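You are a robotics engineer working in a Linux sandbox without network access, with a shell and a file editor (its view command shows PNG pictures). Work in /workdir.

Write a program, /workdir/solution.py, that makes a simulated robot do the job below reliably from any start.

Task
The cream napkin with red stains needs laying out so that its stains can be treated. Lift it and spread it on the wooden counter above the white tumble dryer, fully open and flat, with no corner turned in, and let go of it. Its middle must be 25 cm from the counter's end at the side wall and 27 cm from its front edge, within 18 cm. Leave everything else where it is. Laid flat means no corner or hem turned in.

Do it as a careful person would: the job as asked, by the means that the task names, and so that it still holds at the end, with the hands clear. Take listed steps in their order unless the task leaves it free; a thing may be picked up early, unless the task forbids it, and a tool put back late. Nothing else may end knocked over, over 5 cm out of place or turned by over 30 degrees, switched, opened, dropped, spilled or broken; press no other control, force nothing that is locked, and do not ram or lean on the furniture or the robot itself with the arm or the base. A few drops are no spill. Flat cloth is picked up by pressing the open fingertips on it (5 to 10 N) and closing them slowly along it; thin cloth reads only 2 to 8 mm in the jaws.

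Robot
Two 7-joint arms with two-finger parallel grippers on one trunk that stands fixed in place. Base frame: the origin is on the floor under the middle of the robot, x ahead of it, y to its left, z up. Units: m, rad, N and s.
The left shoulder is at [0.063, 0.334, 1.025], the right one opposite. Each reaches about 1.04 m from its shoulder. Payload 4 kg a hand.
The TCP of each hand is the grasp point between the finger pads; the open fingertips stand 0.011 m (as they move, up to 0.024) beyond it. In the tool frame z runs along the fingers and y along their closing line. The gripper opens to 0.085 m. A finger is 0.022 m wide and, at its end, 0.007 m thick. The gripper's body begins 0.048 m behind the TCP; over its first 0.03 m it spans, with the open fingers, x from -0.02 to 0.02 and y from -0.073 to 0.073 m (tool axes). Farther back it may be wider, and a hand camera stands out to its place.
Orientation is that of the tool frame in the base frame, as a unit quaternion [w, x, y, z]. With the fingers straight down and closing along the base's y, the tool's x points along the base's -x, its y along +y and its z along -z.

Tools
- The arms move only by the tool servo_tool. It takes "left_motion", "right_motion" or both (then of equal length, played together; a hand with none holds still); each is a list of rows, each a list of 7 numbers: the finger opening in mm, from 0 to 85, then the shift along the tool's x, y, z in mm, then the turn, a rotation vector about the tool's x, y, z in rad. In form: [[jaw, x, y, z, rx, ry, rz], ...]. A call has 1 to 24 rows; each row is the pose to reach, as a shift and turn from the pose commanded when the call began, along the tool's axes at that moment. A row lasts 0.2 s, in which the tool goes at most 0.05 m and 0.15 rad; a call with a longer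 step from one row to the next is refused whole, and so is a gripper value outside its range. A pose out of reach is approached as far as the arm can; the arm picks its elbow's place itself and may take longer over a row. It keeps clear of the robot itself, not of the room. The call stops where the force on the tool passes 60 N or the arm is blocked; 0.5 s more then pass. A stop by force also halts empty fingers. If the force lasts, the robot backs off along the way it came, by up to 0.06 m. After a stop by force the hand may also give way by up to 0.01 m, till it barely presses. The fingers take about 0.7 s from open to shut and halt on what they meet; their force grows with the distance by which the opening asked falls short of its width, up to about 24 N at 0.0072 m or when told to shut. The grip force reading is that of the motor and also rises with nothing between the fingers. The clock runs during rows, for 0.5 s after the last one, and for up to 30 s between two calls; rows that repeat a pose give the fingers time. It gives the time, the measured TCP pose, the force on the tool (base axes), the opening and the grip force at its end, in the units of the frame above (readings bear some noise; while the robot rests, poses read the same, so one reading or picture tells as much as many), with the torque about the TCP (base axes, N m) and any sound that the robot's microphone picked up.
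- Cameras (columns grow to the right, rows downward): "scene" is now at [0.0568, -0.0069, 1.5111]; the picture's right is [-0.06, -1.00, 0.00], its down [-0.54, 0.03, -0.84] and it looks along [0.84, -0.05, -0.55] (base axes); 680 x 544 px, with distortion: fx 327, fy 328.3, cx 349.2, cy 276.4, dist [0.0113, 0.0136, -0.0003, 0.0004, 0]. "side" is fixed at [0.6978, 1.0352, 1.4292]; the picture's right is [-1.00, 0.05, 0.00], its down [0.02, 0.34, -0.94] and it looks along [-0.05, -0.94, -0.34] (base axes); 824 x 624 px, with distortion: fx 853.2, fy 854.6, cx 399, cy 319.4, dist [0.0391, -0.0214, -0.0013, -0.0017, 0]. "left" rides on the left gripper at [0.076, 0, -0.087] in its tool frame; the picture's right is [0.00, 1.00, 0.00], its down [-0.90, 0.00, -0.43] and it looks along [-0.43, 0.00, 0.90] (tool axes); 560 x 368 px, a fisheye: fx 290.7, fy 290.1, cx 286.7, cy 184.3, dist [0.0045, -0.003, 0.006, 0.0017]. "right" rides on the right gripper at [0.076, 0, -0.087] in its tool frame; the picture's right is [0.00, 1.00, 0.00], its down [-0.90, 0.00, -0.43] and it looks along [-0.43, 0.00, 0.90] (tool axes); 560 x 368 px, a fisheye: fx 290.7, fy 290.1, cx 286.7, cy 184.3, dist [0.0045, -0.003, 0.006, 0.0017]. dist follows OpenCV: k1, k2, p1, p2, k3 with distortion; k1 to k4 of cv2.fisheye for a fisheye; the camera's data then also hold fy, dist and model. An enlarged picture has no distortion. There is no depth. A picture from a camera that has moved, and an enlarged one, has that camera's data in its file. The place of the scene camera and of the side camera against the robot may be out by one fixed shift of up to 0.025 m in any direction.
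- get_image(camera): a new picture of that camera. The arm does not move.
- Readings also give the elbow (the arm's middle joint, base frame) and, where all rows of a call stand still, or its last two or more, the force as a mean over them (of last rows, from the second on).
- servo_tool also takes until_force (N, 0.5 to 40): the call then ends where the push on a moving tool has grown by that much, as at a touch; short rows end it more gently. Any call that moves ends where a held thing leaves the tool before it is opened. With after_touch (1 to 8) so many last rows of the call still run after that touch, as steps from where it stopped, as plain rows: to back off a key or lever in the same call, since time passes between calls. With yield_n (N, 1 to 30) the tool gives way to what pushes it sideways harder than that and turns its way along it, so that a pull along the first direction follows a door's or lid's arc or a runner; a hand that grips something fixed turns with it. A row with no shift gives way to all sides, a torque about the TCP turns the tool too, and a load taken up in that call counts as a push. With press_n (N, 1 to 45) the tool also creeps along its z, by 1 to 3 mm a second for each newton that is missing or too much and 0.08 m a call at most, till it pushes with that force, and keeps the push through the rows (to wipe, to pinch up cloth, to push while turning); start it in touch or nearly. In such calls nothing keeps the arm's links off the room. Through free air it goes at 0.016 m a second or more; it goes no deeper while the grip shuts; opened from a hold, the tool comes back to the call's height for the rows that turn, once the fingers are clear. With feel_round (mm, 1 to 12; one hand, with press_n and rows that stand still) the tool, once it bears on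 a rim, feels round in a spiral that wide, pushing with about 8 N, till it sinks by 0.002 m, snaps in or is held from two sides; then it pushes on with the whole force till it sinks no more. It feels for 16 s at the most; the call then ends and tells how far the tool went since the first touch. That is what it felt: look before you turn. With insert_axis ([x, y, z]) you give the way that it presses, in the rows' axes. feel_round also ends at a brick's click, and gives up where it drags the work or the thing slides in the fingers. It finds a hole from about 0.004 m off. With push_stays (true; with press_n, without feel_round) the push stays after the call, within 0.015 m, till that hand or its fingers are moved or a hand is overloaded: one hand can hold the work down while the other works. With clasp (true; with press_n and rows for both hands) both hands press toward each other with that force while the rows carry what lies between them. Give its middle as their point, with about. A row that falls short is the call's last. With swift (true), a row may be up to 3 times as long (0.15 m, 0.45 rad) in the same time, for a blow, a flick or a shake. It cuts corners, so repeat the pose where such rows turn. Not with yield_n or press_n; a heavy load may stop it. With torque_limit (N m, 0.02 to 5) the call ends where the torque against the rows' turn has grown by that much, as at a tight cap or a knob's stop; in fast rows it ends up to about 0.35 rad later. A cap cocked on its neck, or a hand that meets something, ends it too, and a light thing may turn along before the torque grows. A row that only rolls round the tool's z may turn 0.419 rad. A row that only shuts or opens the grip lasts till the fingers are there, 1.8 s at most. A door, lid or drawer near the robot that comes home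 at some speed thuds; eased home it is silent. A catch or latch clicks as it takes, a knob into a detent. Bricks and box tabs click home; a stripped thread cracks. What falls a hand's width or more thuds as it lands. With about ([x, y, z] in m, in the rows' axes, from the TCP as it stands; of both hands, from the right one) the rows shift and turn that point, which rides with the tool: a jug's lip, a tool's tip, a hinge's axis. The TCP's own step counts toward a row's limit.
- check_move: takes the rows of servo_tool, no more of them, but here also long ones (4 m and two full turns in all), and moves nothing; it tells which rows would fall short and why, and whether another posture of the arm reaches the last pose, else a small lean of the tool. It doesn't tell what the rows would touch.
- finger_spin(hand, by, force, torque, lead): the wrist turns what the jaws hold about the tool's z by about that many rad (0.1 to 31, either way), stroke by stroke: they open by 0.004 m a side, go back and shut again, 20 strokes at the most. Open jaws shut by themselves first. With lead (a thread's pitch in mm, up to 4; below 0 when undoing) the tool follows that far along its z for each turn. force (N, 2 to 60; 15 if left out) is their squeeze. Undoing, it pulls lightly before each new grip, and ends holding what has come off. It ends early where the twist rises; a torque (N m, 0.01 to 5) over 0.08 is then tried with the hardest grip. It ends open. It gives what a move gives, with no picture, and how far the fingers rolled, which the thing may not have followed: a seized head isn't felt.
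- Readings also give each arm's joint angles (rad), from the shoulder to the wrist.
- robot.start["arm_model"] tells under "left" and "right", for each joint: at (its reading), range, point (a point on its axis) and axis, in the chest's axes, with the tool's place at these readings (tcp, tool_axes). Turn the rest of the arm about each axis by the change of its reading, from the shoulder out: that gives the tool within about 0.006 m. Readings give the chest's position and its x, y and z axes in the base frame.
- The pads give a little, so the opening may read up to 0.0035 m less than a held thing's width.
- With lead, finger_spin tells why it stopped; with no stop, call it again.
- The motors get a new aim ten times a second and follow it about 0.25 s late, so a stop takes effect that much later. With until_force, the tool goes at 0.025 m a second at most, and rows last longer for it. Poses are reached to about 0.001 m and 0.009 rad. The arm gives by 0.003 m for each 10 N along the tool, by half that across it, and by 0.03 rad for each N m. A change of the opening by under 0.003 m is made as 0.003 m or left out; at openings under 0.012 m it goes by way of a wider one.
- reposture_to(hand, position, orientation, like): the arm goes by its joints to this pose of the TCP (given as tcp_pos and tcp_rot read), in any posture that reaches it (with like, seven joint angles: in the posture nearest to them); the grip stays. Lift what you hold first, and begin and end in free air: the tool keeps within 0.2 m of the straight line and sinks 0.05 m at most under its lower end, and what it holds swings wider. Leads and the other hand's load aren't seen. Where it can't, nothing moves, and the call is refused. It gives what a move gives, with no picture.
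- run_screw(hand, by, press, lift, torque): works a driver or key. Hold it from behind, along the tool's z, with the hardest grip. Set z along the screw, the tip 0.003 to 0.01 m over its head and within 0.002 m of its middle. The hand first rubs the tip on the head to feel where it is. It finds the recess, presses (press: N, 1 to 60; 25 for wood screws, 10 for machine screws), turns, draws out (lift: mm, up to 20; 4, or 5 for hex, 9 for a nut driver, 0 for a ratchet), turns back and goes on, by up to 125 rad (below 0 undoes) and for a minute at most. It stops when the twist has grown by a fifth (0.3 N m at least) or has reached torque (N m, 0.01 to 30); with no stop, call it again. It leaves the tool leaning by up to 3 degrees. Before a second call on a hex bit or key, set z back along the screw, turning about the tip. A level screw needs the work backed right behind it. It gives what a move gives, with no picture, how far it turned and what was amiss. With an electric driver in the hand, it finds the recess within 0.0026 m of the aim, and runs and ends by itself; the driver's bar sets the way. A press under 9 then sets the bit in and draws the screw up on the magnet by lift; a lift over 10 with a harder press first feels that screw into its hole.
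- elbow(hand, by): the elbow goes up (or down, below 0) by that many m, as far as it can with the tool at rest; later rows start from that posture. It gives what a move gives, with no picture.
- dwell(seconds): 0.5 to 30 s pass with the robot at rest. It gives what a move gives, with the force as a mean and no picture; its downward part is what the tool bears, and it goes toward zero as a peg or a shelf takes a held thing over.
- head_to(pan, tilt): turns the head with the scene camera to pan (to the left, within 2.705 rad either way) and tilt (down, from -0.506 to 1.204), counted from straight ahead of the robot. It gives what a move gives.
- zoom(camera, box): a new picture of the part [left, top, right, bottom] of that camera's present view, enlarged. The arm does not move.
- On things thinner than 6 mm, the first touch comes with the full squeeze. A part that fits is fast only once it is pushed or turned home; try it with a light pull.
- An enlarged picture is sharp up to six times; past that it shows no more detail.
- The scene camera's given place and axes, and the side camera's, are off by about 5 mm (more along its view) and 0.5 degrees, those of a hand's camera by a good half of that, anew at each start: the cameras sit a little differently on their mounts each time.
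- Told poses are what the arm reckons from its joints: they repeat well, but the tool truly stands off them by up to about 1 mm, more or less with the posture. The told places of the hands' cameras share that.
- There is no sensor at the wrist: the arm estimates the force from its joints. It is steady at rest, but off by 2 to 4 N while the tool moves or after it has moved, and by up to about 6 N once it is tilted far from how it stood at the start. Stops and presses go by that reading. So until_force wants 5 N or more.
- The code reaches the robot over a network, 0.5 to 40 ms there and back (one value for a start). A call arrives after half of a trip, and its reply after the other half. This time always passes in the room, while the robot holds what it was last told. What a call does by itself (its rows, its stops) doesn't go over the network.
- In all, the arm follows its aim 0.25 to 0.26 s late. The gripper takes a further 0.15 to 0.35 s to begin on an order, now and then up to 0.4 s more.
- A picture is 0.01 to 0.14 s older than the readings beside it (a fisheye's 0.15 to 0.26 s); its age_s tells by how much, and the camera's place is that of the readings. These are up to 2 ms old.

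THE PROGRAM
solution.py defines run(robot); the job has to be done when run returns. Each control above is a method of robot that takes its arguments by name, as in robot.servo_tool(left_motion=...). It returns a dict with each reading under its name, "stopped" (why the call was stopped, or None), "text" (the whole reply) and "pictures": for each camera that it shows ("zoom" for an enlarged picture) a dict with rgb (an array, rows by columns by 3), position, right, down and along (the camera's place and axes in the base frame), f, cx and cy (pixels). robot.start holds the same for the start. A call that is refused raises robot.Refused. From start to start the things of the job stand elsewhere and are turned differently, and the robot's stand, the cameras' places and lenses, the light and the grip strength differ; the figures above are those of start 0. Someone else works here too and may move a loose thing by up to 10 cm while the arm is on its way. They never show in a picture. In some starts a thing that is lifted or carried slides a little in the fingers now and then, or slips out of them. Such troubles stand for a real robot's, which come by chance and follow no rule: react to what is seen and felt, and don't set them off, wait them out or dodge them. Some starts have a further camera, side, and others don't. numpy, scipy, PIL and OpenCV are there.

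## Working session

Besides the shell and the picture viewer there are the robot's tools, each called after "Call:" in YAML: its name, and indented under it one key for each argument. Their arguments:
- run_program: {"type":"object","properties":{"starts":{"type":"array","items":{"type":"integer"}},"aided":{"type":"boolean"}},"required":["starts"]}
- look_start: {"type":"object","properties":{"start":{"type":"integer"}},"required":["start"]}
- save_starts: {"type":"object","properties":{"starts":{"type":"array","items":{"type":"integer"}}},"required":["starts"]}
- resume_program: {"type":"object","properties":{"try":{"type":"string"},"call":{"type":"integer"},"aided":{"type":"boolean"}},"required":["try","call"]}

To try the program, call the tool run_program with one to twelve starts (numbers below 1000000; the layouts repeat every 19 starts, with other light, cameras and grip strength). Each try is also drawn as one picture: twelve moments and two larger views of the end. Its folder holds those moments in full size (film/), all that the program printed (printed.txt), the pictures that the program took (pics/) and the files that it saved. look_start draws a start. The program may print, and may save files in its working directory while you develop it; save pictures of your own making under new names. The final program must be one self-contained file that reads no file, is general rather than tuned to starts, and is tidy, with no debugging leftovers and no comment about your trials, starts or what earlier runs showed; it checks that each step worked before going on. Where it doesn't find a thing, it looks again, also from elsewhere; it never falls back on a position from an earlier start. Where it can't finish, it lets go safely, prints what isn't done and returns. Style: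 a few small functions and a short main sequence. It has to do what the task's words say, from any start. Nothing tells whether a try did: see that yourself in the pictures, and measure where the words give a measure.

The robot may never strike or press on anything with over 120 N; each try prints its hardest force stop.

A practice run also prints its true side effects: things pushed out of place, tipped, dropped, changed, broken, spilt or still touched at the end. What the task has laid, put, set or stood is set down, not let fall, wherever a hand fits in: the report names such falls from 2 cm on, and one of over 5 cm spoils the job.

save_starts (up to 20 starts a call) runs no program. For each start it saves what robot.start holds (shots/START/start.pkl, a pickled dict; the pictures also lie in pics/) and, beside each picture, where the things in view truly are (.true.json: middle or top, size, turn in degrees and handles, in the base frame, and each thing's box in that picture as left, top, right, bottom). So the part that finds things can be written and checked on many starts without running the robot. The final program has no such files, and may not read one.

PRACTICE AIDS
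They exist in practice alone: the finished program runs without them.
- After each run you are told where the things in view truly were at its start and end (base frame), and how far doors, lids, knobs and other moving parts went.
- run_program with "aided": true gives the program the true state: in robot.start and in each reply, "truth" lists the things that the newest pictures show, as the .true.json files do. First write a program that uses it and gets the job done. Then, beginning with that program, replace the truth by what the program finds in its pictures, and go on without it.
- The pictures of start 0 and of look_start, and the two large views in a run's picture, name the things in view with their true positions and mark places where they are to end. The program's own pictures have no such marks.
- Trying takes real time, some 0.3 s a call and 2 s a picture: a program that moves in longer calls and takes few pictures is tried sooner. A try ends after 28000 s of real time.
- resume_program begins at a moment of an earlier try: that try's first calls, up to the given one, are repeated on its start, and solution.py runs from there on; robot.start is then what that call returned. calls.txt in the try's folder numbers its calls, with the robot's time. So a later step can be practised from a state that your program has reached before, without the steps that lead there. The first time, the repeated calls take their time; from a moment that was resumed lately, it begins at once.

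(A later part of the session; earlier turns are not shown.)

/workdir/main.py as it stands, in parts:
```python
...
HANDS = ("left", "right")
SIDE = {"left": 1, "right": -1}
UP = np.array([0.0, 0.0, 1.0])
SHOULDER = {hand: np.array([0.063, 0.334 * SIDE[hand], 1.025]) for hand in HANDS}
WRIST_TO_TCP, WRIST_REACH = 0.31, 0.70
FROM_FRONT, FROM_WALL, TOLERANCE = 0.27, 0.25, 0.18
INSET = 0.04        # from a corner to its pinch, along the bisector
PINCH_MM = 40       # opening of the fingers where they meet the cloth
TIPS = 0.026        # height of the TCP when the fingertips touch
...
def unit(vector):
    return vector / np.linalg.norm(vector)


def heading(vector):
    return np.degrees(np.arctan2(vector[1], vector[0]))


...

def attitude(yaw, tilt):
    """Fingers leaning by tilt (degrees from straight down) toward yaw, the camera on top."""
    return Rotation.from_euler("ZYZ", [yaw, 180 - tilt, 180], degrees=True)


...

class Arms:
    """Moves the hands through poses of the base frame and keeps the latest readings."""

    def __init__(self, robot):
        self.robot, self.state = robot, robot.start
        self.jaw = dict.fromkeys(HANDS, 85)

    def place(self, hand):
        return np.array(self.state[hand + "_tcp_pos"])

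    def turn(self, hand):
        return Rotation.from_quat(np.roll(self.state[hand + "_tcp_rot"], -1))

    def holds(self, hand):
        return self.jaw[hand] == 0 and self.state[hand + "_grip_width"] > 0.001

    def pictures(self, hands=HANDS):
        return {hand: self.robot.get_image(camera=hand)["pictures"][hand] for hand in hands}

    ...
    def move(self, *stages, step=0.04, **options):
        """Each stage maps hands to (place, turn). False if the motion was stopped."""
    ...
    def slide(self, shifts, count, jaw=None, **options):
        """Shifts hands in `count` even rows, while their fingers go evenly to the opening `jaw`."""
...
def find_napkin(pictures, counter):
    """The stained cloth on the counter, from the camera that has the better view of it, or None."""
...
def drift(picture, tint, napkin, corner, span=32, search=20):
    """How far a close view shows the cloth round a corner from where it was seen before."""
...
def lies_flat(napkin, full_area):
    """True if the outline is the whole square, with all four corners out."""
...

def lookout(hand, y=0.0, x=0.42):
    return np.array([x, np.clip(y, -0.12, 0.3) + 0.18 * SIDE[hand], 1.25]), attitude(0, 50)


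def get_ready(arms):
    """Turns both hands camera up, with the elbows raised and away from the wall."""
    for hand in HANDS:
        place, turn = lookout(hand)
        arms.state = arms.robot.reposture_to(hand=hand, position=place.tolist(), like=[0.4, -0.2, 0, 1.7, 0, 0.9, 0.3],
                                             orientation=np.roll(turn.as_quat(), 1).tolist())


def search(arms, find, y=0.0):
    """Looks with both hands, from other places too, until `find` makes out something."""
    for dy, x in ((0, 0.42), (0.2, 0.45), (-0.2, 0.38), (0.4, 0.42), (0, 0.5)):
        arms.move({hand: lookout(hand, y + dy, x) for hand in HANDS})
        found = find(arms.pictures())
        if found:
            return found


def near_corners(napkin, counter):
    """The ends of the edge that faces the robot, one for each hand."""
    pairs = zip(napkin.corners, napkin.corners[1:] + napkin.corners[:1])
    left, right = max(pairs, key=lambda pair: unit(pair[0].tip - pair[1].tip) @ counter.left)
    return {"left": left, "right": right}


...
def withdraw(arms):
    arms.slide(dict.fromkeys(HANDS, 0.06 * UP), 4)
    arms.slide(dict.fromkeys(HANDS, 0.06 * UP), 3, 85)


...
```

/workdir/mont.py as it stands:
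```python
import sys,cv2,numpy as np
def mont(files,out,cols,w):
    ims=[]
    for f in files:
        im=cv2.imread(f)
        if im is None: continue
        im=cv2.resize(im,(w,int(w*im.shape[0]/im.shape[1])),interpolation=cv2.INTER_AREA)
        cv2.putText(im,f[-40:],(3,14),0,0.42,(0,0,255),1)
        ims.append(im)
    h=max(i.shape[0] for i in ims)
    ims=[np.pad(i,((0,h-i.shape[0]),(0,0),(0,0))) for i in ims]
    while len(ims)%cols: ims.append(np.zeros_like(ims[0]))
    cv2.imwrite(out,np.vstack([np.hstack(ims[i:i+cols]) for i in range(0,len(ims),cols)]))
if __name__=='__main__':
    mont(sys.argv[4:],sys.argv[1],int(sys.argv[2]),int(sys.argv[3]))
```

```bash
cd /workdir; ls runs/005_start15; cut -c1-190 runs/005_start15/log.txt | grep -v get_image | sed -n '/pinch: /,$p'; echo; grep -A2 -E "reposture|move<|carry" runs/005_start6/log.txt | grep -E "^     r" ; python3 mont.py view/a.png 4 450 $(for i in 2 12 14 15; do ls runs/005_start$i/pics/*.png | tail -2; done) $(ls runs/005_start6/pics/*.png | tail -3)
```

```text
calls.txt
film
film.png
log.txt
pics
printed.txt
solution.py
   > pinch: True
#20 [52.2] move<carry_and_lay<g servo_tool {} stop=None
     l 0.710 0.331 1.196 F 0.9 1.3 -1.5 w 0.0016 el 0.29 0.39 1.38 q -0.2 0.6 -0.2 0.7 -0.2 1.5 0.7
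     r 0.706 0.123 1.196 F -2.8 1.6 -1.5 w 0.0016 el 0.34 -0.23 1.33 q 0.4 0.8 -0.8 0.6 0.8 1.1 -0.3
     T [0.736, 0.226, 1.082] top 1.196 open 0.13 [[0.74, 0.386, 0.946], [0.681, 0.324, 1.168], [0.681, 0.109, 1.156], [0.754, 0.087, 0.938]]
#21 [58.3] move<carry_and_lay<g servo_tool {} stop=None
     l 0.704 -0.089 1.197 F 0.4 0.7 -2.5 w 0.0016 el 0.27 0.22 1.37 q 0.5 0.6 -0.1 0.8 0.0 0.9 0.1
     r 0.702 -0.296 1.197 F -1.4 -1.9 -1.9 w 0.0016 el 0.25 -0.44 1.38 q -0.5 0.6 -1.0 1.0 0.5 1.2 -0.1
     T [0.731, -0.194, 1.084] top 1.197 open 0.12 [[0.718, -0.034, 0.954], [0.681, -0.1, 1.165], [0.667, -0.305, 1.164], [0.737, -0.325, 0.928]]
#22 [61.9] move<carry_and_lay<g servo_tool {} stop=None
     l 0.866 -0.180 1.186 F -0.3 0.1 -0.9 w 0.0016 el 0.35 0.15 1.27 q 0.6 0.9 0.0 0.6 0.1 0.2 -0.1
     r 0.863 -0.388 1.186 F 0.4 0.4 -2.4 w 0.0016 el 0.34 -0.45 1.31 q -0.4 0.8 -0.9 0.6 0.6 1.1 0.1
     T [0.901, -0.284, 1.085] top 1.2 open 0.13 [[0.852, -0.15, 0.956], [0.858, -0.201, 1.153], [0.835, -0.393, 1.146], [0.918, -0.407, 0.926]]
#23 [67.2] move<carry_and_lay<g servo_tool {} stop=None
     l 0.644 -0.177 0.939 F 1.7 -0.7 -1.1 w 0.0016 el 0.34 0.11 1.25 q 0.7 1.0 -0.1 0.6 0.1 1.2 0.1
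     r 0.642 -0.383 0.937 F -0.7 0.2 -0.9 w 0.0016 el 0.31 -0.51 1.31 q -0.6 0.8 -0.9 1.3 0.6 1.2 0.2
     T [0.753, -0.288, 0.916] top 0.943 open 0.75 [[0.84, -0.136, 0.911], [0.613, -0.177, 0.912], [0.609, -0.413, 0.927], [0.863, -0.419, 0.911]]
   > carry_and_lay: True
#24 [68.5] slide<smooth_out servo_tool {'press_n': 4} stop=None
     l 0.646 -0.178 0.937 F -0.5 0.9 4.5 w 0.0016 el 0.34 0.11 1.25 q 0.7 1.0 -0.1 0.6 0.1 1.2 0.1
     r 0.643 -0.383 0.936 F -1.3 -0.5 4.9 w 0.0016 el 0.31 -0.51 1.31 q -0.6 0.8 -0.9 1.3 0.6 1.2 0.2
     T [0.754, -0.288, 0.916] top 0.943 open 0.75 [[0.84, -0.136, 0.911], [0.616, -0.179, 0.912], [0.608, -0.413, 0.925], [0.863, -0.419, 0.911]]
#25 [71.2] slide<smooth_out servo_tool {'press_n': 4} stop=None
     l 0.648 -0.168 0.936 F 1.4 -2.5 4.2 w 0.0368 el 0.34 0.12 1.26 q 0.6 1.0 -0.1 0.7 0.1 1.1 0.1
     r 0.643 -0.393 0.935 F 1.0 1.9 4.5 w 0.0363 el 0.31 -0.51 1.31 q -0.6 0.8 -0.9 1.3 0.6 1.2 0.2
     T [0.755, -0.29, 0.915] top 0.941 open 0.83 [[0.84, -0.136, 0.911], [0.616, -0.14, 0.911], [0.612, -0.426, 0.911], [0.864, -0.418, 0.911]]
#26 [73.6] slide<smooth_out servo_tool {'press_n': 4} stop=stopped in row 10 (right hand): the arm was blocked; the commanded pose is now the measured one
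     l 0.628 -0.160 0.936 F 2.1 2.8 -0.5 w 0.0363 el 0.33 0.13 1.28 q 0.6 0.9 -0.1 0.8 0.1 1.0 0.1
     r 0.623 -0.390 0.936 F -1.0 0.3 -0.9 w 0.0361 el 0.30 -0.51 1.32 q -0.6 0.8 -0.9 1.4 0.6 1.2 0.2
     T [0.737, -0.286, 0.914] top 0.94 open 0.88 [[0.839, -0.133, 0.911], [0.597, -0.134, 0.917], [0.591, -0.424, 0.911], [0.85, -0.413, 0.911]]
#27 [74.9] slide<withdraw servo_tool {} stop=None
     l 0.627 -0.160 0.996 F 4.0 0.8 -4.2 w 0.0363 el 0.32 0.14 1.29 q 0.7 0.9 -0.1 0.7 0.1 1.2 0.1
     r 0.623 -0.391 0.995 F -0.6 -1.6 -2.6 w 0.0361 el 0.28 -0.50 1.34 q -0.6 0.7 -1.0 1.2 0.6 1.3 0.3
     T [0.737, -0.286, 0.914] top 0.94 open 0.88 [[0.839, -0.133, 0.911], [0.597, -0.133, 0.914], [0.591, -0.424, 0.911], [0.85, -0.413, 0.911]]
#28 [76.6] slide<withdraw servo_tool {} stop=None
     l 0.627 -0.160 1.056 F 0.4 1.6 -0.5 w 0.0851 el 0.32 0.13 1.28 q 0.7 0.9 -0.1 0.5 0.1 1.4 0.1
     r 0.622 -0.392 1.054 F 1.0 0.5 -1.3 w 0.0851 el 0.28 -0.49 1.35 q -0.6 0.7 -1.0 1.1 0.5 1.5 0.3
     T [0.737, -0.286, 0.914] top 0.94 open 0.88 [[0.839, -0.133, 0.911], [0.597, -0.133, 0.914], [0.591, -0.424, 0.911], [0.85, -0.413, 0.911]]
#29 [80.2] move<search servo_tool {} stop=None
     l 0.420 0.060 1.251 F 0.6 1.8 -1.2 w 0.0851 el 0.06 0.35 1.45 q 1.2 -0.0 0.0 1.6 0.8 1.3 -1.3
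     r 0.421 -0.299 1.252 F -0.7 -1.8 -1.7 w 0.0851 el -0.06 -0.12 1.37 q -1.1 -0.6 -0.4 1.9 -0.8 1.1 0.7
     T [0.737, -0.286, 0.914] top 0.94 open 0.88 [[0.839, -0.133, 0.911], [0.597, -0.133, 0.914], [0.591, -0.424, 0.911], [0.85, -0.413, 0.911]]
   > find_napkin: mid [ 0.739 -0.292  0.909] area 0.0763 [ 0.598 -0.42 ]/39/94 [ 0.87  -0.426]/124/104 [ 0.84 -0.14]/-104/74 [ 0.604 -0.133]/-47/77
   > lies_flat: False

     r 0.398 -0.229 1.172 F -0.2 0.7 -0.1 w 0.085 el 0.13 -0.39 1.43 q -0.6 0.2 -1.2 1.3 0.2 1.7 2.6
     r 0.420 -0.179 1.250 F -0.4 -0.9 -0.8 w 0.085 el -0.11 -0.29 1.41 q -0.3 -0.4 -0.6 1.8 0.1 0.9 -0.4
     r 0.420 -0.180 1.250 F -0.8 -0.9 -0.2 w 0.085 el -0.11 -0.29 1.41 q -0.3 -0.4 -0.6 1.8 0.1 0.9 -0.4
     r 0.421 -0.180 1.250 F -1.4 -0.5 -0.4 w 0.085 el -0.11 -0.29 1.41 q -0.3 -0.4 -0.6 1.8 0.1 0.9 -0.4
     r 0.615 0.175 1.005 F -0.2 -1.4 -1.0 w 0.085 el 0.38 -0.18 1.25 q 0.5 1.0 -1.0 0.7 0.8 1.3 -0.1
     r 0.698 0.194 1.195 F -0.9 -0.3 0.2 w 0.0016 el 0.34 -0.19 1.31 q 0.5 0.8 -0.8 0.6 0.9 1.0 -0.4
     r 0.691 -0.227 1.194 F -0.9 -0.9 -0.2 w 0.0016 el 0.26 -0.41 1.39 q -0.4 0.5 -1.0 1.0 0.6 1.2 -0.2
     r 0.852 -0.317 1.186 F -0.5 0.3 0.8 w 0.0016 el 0.34 -0.43 1.32 q -0.3 0.8 -0.9 0.7 0.7 1.0 -0.1
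     r 0.817 -0.298 1.115 F -0.7 0.0 1.5 w 0.0016 el 0.33 -0.45 1.32 q -0.4 0.8 -0.9 0.9 0.7 1.0 -0.1
```

View /workdir/view/a.png

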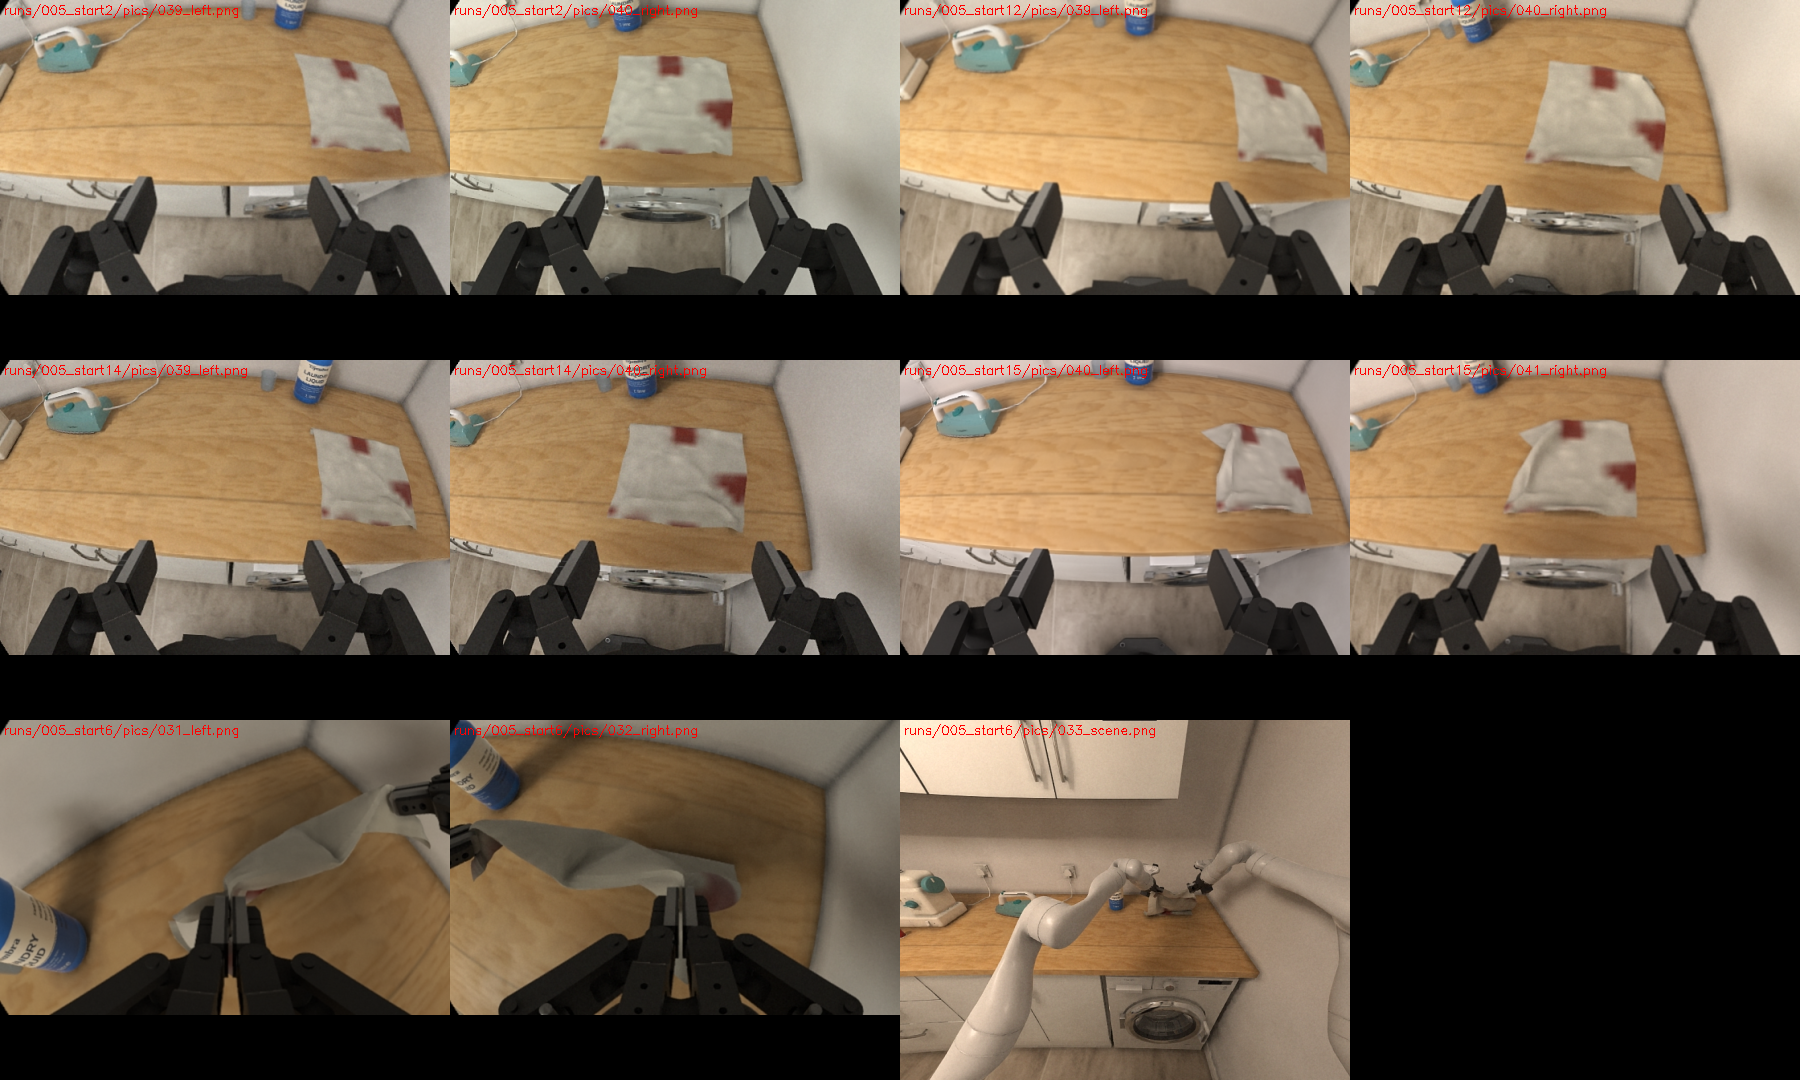

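```bash
cd /workdir; python3 - <<'E'
s=open('main.py').read()
a=s.index('def attitude'); b=s.index('class Arms')
s=s[:a]+'''def attitude(yaw, tilt, toward=None):
    """The hand with its camera on the side `yaw`, its fingers leaning by `tilt` from straight down."""
    toward = yaw if toward is None else toward
    return Rotation.from_euler("ZYZ", [toward, 180 - tilt, 180 + toward - yaw], degrees=True)


def reaching(hand, point, yaw, least, toward=None):
    """The most upright attitude, from the tilt `least` on, in which the arm reaches the point."""
    turns = [attitude(yaw, tilt, toward) for tilt in range(least, 81)]
    spans = [np.linalg.norm(point - SHOULDER[hand] - turn.apply(WRIST_TO_TCP * UP)) for turn in turns]
    return turns[np.argmin(np.maximum(spans, WRIST_REACH))]


'''+s[b:]
s=s.replace('''def lookout(hand, y=0.0, x=0.42):
    return np.array([x, np.clip(y, -0.12, 0.3) + 0.18 * SIDE[hand], 1.25]), attitude(0, 50)''','''def lookout(hand, y=0.0, x=0.46):
    return np.array([x, np.clip(y, -0.1, 0.25) + 0.2 * SIDE[hand], 1.25]), attitude(0, 42)''')
s=s.replace('like=[0.4, -0.2, 0, 1.7, 0, 0.9, 0.3]','like=[0.7, -0.1, 0.2, 1.5, 0.4, 1.0, -0.6]')
s=s.replace('((0, 0.42), (0.2, 0.45), (-0.2, 0.38), (0.4, 0.42), (0, 0.5))','((0, 0.46), (0.2, 0.5), (-0.2, 0.42), (0.4, 0.46), (0, 0.54))')
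open('main.py','w').write(s)
E
cat > exp4.py <<'E'


def pinch(arms, counter, napkin, corners, V):
    def drifts():
        return {hand: drift(picture, counter.tint[hand], napkin, corners[hand])
                for hand, picture in arms.pictures(corners).items()}
    across = unit(corners['left'].tip - corners['right'].tip); inward = np.cross(across, UP)
    if V == 'diag':
        spots = {hand: corner.tip + INSET * corner.inward for hand, corner in corners.items()}
        yaws = {hand: heading(corners[hand].inward) for hand in corners}
    else:
        spots = {hand: corner.tip + 0.027 * inward - 0.02 * SIDE[hand] * across for hand, corner in corners.items()}
        yaws = {hand: heading(-SIDE[hand] * across) for hand in corners}
    turns = {hand: reaching(hand, spots[hand] + 0.05 * UP, yaws[hand], 8) for hand in corners}
    if not arms.move({hand: (spots[hand] + 0.08 * UP, turns[hand]) for hand in corners}):
        return False
    arms.state = arms.robot.elbow(hand='right', by=0.15)
    seen = drifts()
    if max(map(np.linalg.norm, seen.values())) > 0.025:
        return False
    arms.slide({hand: spots[hand] + seen[hand] + (TIPS + 0.015) * UP - arms.place(hand) for hand in corners}, 3, PINCH_MM)
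    for hand in corners:
        if arms.slide({hand: -0.035 * UP}, 10, until_force=5):
            return False
    counter.origin[2] = np.mean([arms.place(hand)[2] for hand in corners]) - TIPS
    drifts()
    arms.slide(dict.fromkeys(corners, 0 * UP), 4, press_n=7)
    arms.slide(dict.fromkeys(corners, 0 * UP), 12, 0, press_n=7)
    arms.slide(dict.fromkeys(corners, 0.03 * UP), 4)
    return all(arms.holds(hand) for hand in corners)


def carry_and_lay(arms, counter, spot, side, V):
    def stage(middle, height, towards, tilt):
        places = {hand: middle + SIDE[hand] * half * counter.left + height * UP for hand in HANDS}
        return {hand: (places[hand], reaching(hand, places[hand], heading(counter.back) + (t if V == 'diag' else -90 * SIDE[hand]), tilt, heading(counter.back) + t))
                for hand, t in zip(HANDS, towards)}
    def side_pic():
        arms.robot.get_image(camera='side')
    half = np.linalg.norm(arms.place("left") - arms.place("right")) / 2
    start = (arms.place("left") + arms.place("right")) / 2 - counter.origin
    lane = counter.origin + 0.2 * counter.back
    near = spot - (side / 2 - 0.06) * counter.back
    far = near + (side - 0.04) * counter.back
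    y0 = start @ counter.left
    legs = [[stage(lane + y0 * counter.left, side + 0.015, (-30, 35 if y0 > 0.5 else 10), 20)],
            [stage(lane + (spot - lane) @ counter.left * counter.left, side + 0.015, (-35, 10), 20),
             stage(far, side + 0.0, (-30, 5), 45)],
            [stage(far - 0.01 * counter.back, side - 0.03, (-30, 5), 45), stage(far - 0.09 * counter.back, side - 0.075, (-32, 5), 30)],
            [stage(near, TIPS + 0.03, (-45, 30) if V == 'diag' else (-90, 90), 8), stage(near, TIPS + 0.003, (-45, 30) if V == 'diag' else (-90, 90), 8)]]
    for k, leg in enumerate(legs):
        if not (arms.move(*leg, step=0.018) and all(map(arms.holds, HANDS))): return False
        if k: side_pic()
    arms.pictures()
    return True


def smooth_out(arms, counter, V):
    arms.slide(dict.fromkeys(HANDS, 0 * UP), 4, press_n=4)
    if V == 'diag':
        arms.slide({hand: 0.004 * SIDE[hand] * counter.left for hand in HANDS}, 8, PINCH_MM - 4, press_n=4)
        arms.slide({hand: 0.01 * SIDE[hand] * counter.left - 0.028 * counter.back for hand in HANDS}, 10, press_n=4)
    else:
        arms.slide({hand: -0.018 * counter.back for hand in HANDS}, 10, PINCH_MM - 4, press_n=4)
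        arms.slide({hand: 0.003 * SIDE[hand] * counter.left - 0.015 * counter.back for hand in HANDS}, 6, press_n=4)


def run(robot):
    V = 'diag' if robot.start['head pan, tilt'][0] in (-0.002, 0.105, -0.099) else 'hem'
    arms = Arms(robot)
    get_ready(arms)
    counter = search(arms, find_counter)
    napkin = search(arms, lambda pictures: find_napkin(pictures, counter))
    full_area = napkin.area
    goal = counter.origin + FROM_FRONT * counter.back + FROM_WALL * counter.left
    spot = goal - 0.06 * counter.back + 0.045 * counter.left
    for cycle in range(2):
        if not pinch(arms, counter, napkin, near_corners(napkin, counter), V):
            print('no pinch'); return
        spot[2] = counter.origin[2]
        if not carry_and_lay(arms, counter, spot, 0.3, V):
            print("lost", arms.state["stopped"], [arms.holds(hand) for hand in HANDS])
            arms.pictures()
            robot.get_image(camera="scene")
            return
        smooth_out(arms, counter, V)
        withdraw(arms)
        napkin = search(arms, lambda pictures: find_napkin(pictures, counter), spot[1])
        t = [x for x in arms.state['truth'] if 'napkin' in x['name']] if isinstance(arms.state['truth'], list) else [x for x in arms.state['truth']['things'] if 'napkin' in x['name']]
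        print(V, "flat", lies_flat(napkin, full_area), round(napkin.area / full_area, 3), t[0]['lies_open'], t[0]['top_z'])
E
cat main.py exp4.py dev.py > solution.py; python3 -c "
from main import *
print(attitude(-90,0,0).as_matrix().round(2), attitude(-90,75,0).as_matrix().round(2), attitude(30,20).as_matrix().round(2))"
```

```text
[[ 0. -1.  0.]
 [-1. -0.  0.]
 [ 0. -0. -1.]] [[ 0.   -0.26  0.97]
 [-1.   -0.    0.  ]
 [ 0.   -0.97 -0.26]] [[ 0.81  0.5   0.3 ]
 [ 0.47 -0.87  0.17]
 [ 0.34  0.   -0.94]]
```

Call:
run_program:
  starts: [15,11,14,0,6,12]
  aided: true

```text
start 15: the program ran to its end; ended at 128 s after 67 calls; force stops 0; side effects: none; picture: runs/006_start15/film.png
truly, at the start (base frame, m): stained napkin middle [0.735, 0.234, 0.91], its own corners [[0.872, 0.408, 0.911], [0.572, 0.372, 0.911], [0.602, 0.07, 0.911], [0.903, 0.106, 0.911]], 100% lying open; folding space top [0.778, -0.336, 0.91], turned -91.0 degrees
truly, at the end (base frame, m): stained napkin middle [0.717, -0.273, 0.911], its own corners [[0.87, -0.113, 0.911], [0.575, -0.125, 0.911], [0.57, -0.42, 0.92], [0.869, -0.417, 0.911]], 99% lying open; folding space top [0.778, -0.336, 0.91], turned -91.0 degrees
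truly, parts that move: tumble dryer water tank slides from 0 (shut) to 200 (open) mm: 0 at the start, 0 to 0 on the way, 0 at the end; iron heat dial turns from 0 (shut) to 270 (open) degrees: 0 at the start, 0 to 0 on the way, 0 at the end; tumble dryer program dial turns from 0 (shut) to 315 (open) degrees: -0 at the start, -0 to -0 on the way, -0 at the end; laundry cupboard right door turns from 0 (shut) to 100 (open) degrees: 0 at the start, 0 to 0 on the way, 0 at the end; tumble dryer power button slides from 0 (shut) to 2 (open) mm: -0 at the start, -0 to -0 on the way, -0 at the end; tumble dryer start button slides from 0 (shut) to 2 (open) mm: -0 at the start, -0 to -0 on the way, -0 at the end
diag flat False 0.939 0.99 0.92
diag flat False 0.932 0.99 0.921

start 11: the program ran to its end; ended at 125 s after 67 calls; force stops 0; side effects: none; picture: runs/006_start11/film.png
truly, at the start (base frame, m): stained napkin middle [0.701, 0.356, 0.91], its own corners [[0.82, 0.544, 0.911], [0.525, 0.477, 0.911], [0.586, 0.179, 0.911], [0.881, 0.246, 0.911]], 100% lying open; folding space top [0.803, -0.206, 0.91], turned -85.0 degrees; utility light switch middle [0.227, -0.497, 1.15], turned to 20.0 degrees (shut 0.0, open 20.0); tumble dryer program dial middle [0.541, -0.134, 0.776], turned to -0.0 degrees (shut 0.0, open 315.0)
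truly, at the end (base frame, m): stained napkin middle [0.726, -0.169, 0.911], its own corners [[0.857, 0.009, 0.911], [0.565, -0.044, 0.923], [0.597, -0.33, 0.916], [0.896, -0.292, 0.912]], 99% lying open; folding space top [0.803, -0.206, 0.91], turned -85.0 degrees; utility light switch middle [0.227, -0.497, 1.15], turned to 20.0 degrees (shut 0.0, open 20.0)
truly, parts that move: utility light switch turns from 0 (shut) to 20 (open) degrees: 20 at the start, 20 to 20 on the way, 20 at the end; tumble dryer program dial turns from 0 (shut) to 315 (open) degrees: -0 at the start, -0 to -0 on the way, -0 at the end; tumble dryer water tank slides from 0 (shut) to 200 (open) mm: 0 at the start, 0 to 0 on the way, 0 at the end; iron heat dial turns from 0 (shut) to 270 (open) degrees: 0 at the start, 0 to 0 on the way, 0 at the end; laundry cupboard right door turns from 0 (shut) to 100 (open) degrees: 0 at the start, 0 to 0 on the way, 0 at the end; tumble dryer power button slides from 0 (shut) to 2 (open) mm: -0 at the start, -0 to -0 on the way, -0 at the end; tumble dryer start button slides from 0 (shut) to 2 (open) mm: -0 at the start, -0 to -0 on the way, -0 at the end
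diag flat True 1.003 1.0 0.918
diag flat True 0.986 0.99 0.925

start 14: the program ran to its end; ended at 130 s after 67 calls; force stops 0; side effects: none; picture: runs/006_start14/film.png
truly, at the start (base frame, m): stained napkin middle [0.728, 0.213, 0.91], its own corners [[0.873, 0.38, 0.911], [0.572, 0.358, 0.911], [0.587, 0.055, 0.911], [0.889, 0.077, 0.911]], 100% lying open; folding space top [0.745, -0.359, 0.91], turned -93.0 degrees; tumble dryer water tank middle [0.59, -0.07, 0.768], slid to 0.0 (shut 0.0, open 0.2); utility light switch middle [0.132, -0.56, 1.15], turned to 20.0 degrees (shut 0.0, open 20.0)
truly, at the end (base frame, m): stained napkin middle [0.678, -0.289, 0.913], its own corners [[0.798, -0.131, 0.911], [0.549, -0.134, 0.911], [0.532, -0.433, 0.915], [0.832, -0.429, 0.911]], 91% lying open; folding space top [0.745, -0.359, 0.91], turned -93.0 degrees
truly, parts that move: tumble dryer water tank slides from 0 (shut) to 200 (open) mm: 0 at the start, 0 to 0 on the way, 0 at the end; utility light switch turns from 0 (shut) to 20 (open) degrees: 20 at the start, 20 to 20 on the way, 20 at the end; iron heat dial turns from 0 (shut) to 270 (open) degrees: 0 at the start, 0 to 0 on the way, 0 at the end; tumble dryer program dial turns from 0 (shut) to 315 (open) degrees: -0 at the start, -0 to -0 on the way, -0 at the end; laundry cupboard right door turns from 0 (shut) to 100 (open) degrees: 0 at the start, 0 to 0 on the way, 0 at the end; tumble dryer power button slides from 0 (shut) to 2 (open) mm: -0 at the start, -0 to -0 on the way, -0 at the end
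diag flat True 1.005 0.98 0.919
diag flat False 0.938 0.91 0.936

start 0: the program ran to its end; ended at 121 s after 67 calls; force stops 0; side effects: none; picture: runs/006_start0/film.png
truly, at the start (base frame, m): stained napkin middle [0.722, 0.229, 0.91], its own corners [[0.858, 0.404, 0.911], [0.558, 0.365, 0.911], [0.59, 0.063, 0.911], [0.891, 0.102, 0.911]], 100% lying open; folding space top [0.771, -0.341, 0.91], turned -90.0 degrees
truly, at the end (base frame, m): stained napkin middle [0.698, -0.28, 0.912], its own corners [[0.857, -0.127, 0.911], [0.565, -0.123, 0.911], [0.556, -0.418, 0.917], [0.843, -0.431, 0.912]], 95% lying open; folding space top [0.771, -0.341, 0.91], turned -90.0 degrees
truly, parts that move: tumble dryer water tank slides from 0 (shut) to 200 (open) mm: 0 at the start, 0 to 0 on the way, 0 at the end; iron heat dial turns from 0 (shut) to 270 (open) degrees: 0 at the start, 0 to 0 on the way, 0 at the end; tumble dryer program dial turns from 0 (shut) to 315 (open) degrees: -0 at the start, -0 to -0 on the way, -0 at the end; laundry cupboard right door turns from 0 (shut) to 100 (open) degrees: 0 at the start, 0 to 0 on the way, 0 at the end; tumble dryer power button slides from 0 (shut) to 2 (open) mm: -0 at the start, -0 to -0 on the way, -0 at the end; tumble dryer start button slides from 0 (shut) to 2 (open) mm: -0 at the start, -0 to -0 on the way, -0 at the end
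hem flat False 0.954 0.98 0.928
hem flat False 0.918 0.95 0.931

start 6: the program ran to its end; ended at 68 s after 39 calls; force stops 0; side effects: none; picture: runs/006_start6/film.png
truly, at the start (base frame, m): stained napkin middle [0.727, 0.305, 0.91], its own corners [[0.865, 0.479, 0.911], [0.565, 0.443, 0.911], [0.594, 0.141, 0.911], [0.895, 0.176, 0.911]], 100% lying open; folding space top [0.77, -0.265, 0.91], turned -91.0 degrees; utility light switch middle [0.167, -0.494, 1.15], turned to 20.0 degrees (shut 0.0, open 20.0); tumble dryer program dial middle [0.517, -0.166, 0.776], turned to -0.0 degrees (shut 0.0, open 315.0)
truly, at the end (base frame, m): stained napkin middle [0.723, -0.164, 0.918], its own corners [[0.723, 0.03, 0.911], [0.775, -0.076, 0.925], [0.697, -0.331, 0.912], [0.703, -0.264, 0.91]], 28% lying open; folding space top [0.77, -0.265, 0.91], turned -91.0 degrees; tumble dryer water tank middle [0.602, 0.016, 0.768], slid to 0.0 (shut 0.0, open 0.2); laundry liquid bottle middle [0.965, 0.102, 1.028], turned -91.0 degrees; laundry liquid cap middle [0.965, 0.102, 1.139], turned -91.0 degrees; tumble dryer program dial middle [0.517, -0.166, 0.776], turned to -0.0 degrees (shut 0.0, open 315.0); tumble dryer start button middle [0.521, -0.426, 0.76], slid to -0.0 (shut 0.0, open 0.002); dosing cup middle [0.987, 0.232, 0.94], turned 179.0 degrees
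truly, parts that move: utility light switch turns from 0 (shut) to 20 (open) degrees: 20 at the start, 20 to 20 on the way, 20 at the end; tumble dryer program dial turns from 0 (shut) to 315 (open) degrees: -0 at the start, -0 to -0 on the way, -0 at the end; tumble dryer water tank slides from 0 (shut) to 200 (open) mm: 0 at the start, 0 to 0 on the way, 0 at the end; iron heat dial turns from 0 (shut) to 270 (open) degrees: 0 at the start, 0 to 0 on the way, 0 at the end; laundry cupboard right door turns from 0 (shut) to 100 (open) degrees: 0 at the start, 0 to 0 on the way, 0 at the end; tumble dryer start button slides from 0 (shut) to 2 (open) mm: -0 at the start, -0 to -0 on the way, -0 at the end
hem flat False 0.247 0.28 0.95
no pinch

start 12: the program ran to its end; ended at 125 s after 67 calls; force stops 0; side effects: none; picture: runs/006_start12/film.png
truly, at the start (base frame, m): stained napkin middle [0.726, 0.177, 0.91], its own corners [[0.873, 0.344, 0.911], [0.571, 0.323, 0.911], [0.585, 0.02, 0.911], [0.887, 0.04, 0.911]], 100% lying open; folding space top [0.741, -0.394, 0.91], turned -94.0 degrees; utility light switch middle [0.127, -0.593, 1.15], turned to 20.0 degrees (shut 0.0, open 20.0)
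truly, at the end (base frame, m): stained napkin middle [0.677, -0.335, 0.912], its own corners [[0.848, -0.195, 0.911], [0.553, -0.171, 0.911], [0.522, -0.461, 0.922], [0.811, -0.497, 0.911]], 97% lying open; folding space top [0.741, -0.394, 0.91], turned -94.0 degrees
truly, parts that move: utility light switch turns from 0 (shut) to 20 (open) degrees: 20 at the start, 20 to 20 on the way, 20 at the end; tumble dryer water tank slides from 0 (shut) to 200 (open) mm: 0 at the start, 0 to 0 on the way, 0 at the end; iron heat dial turns from 0 (shut) to 270 (open) degrees: 0 at the start, 0 to 0 on the way, 0 at the end; tumble dryer program dial turns from 0 (shut) to 315 (open) degrees: -0 at the start, -0 to -0 on the way, -0 at the end; laundry cupboard right door turns from 0 (shut) to 100 (open) degrees: 0 at the start, 0 to 0 on the way, 0 at the end
hem flat True 1.085 1.0 0.921
hem flat True 1.041 0.97 0.93
```

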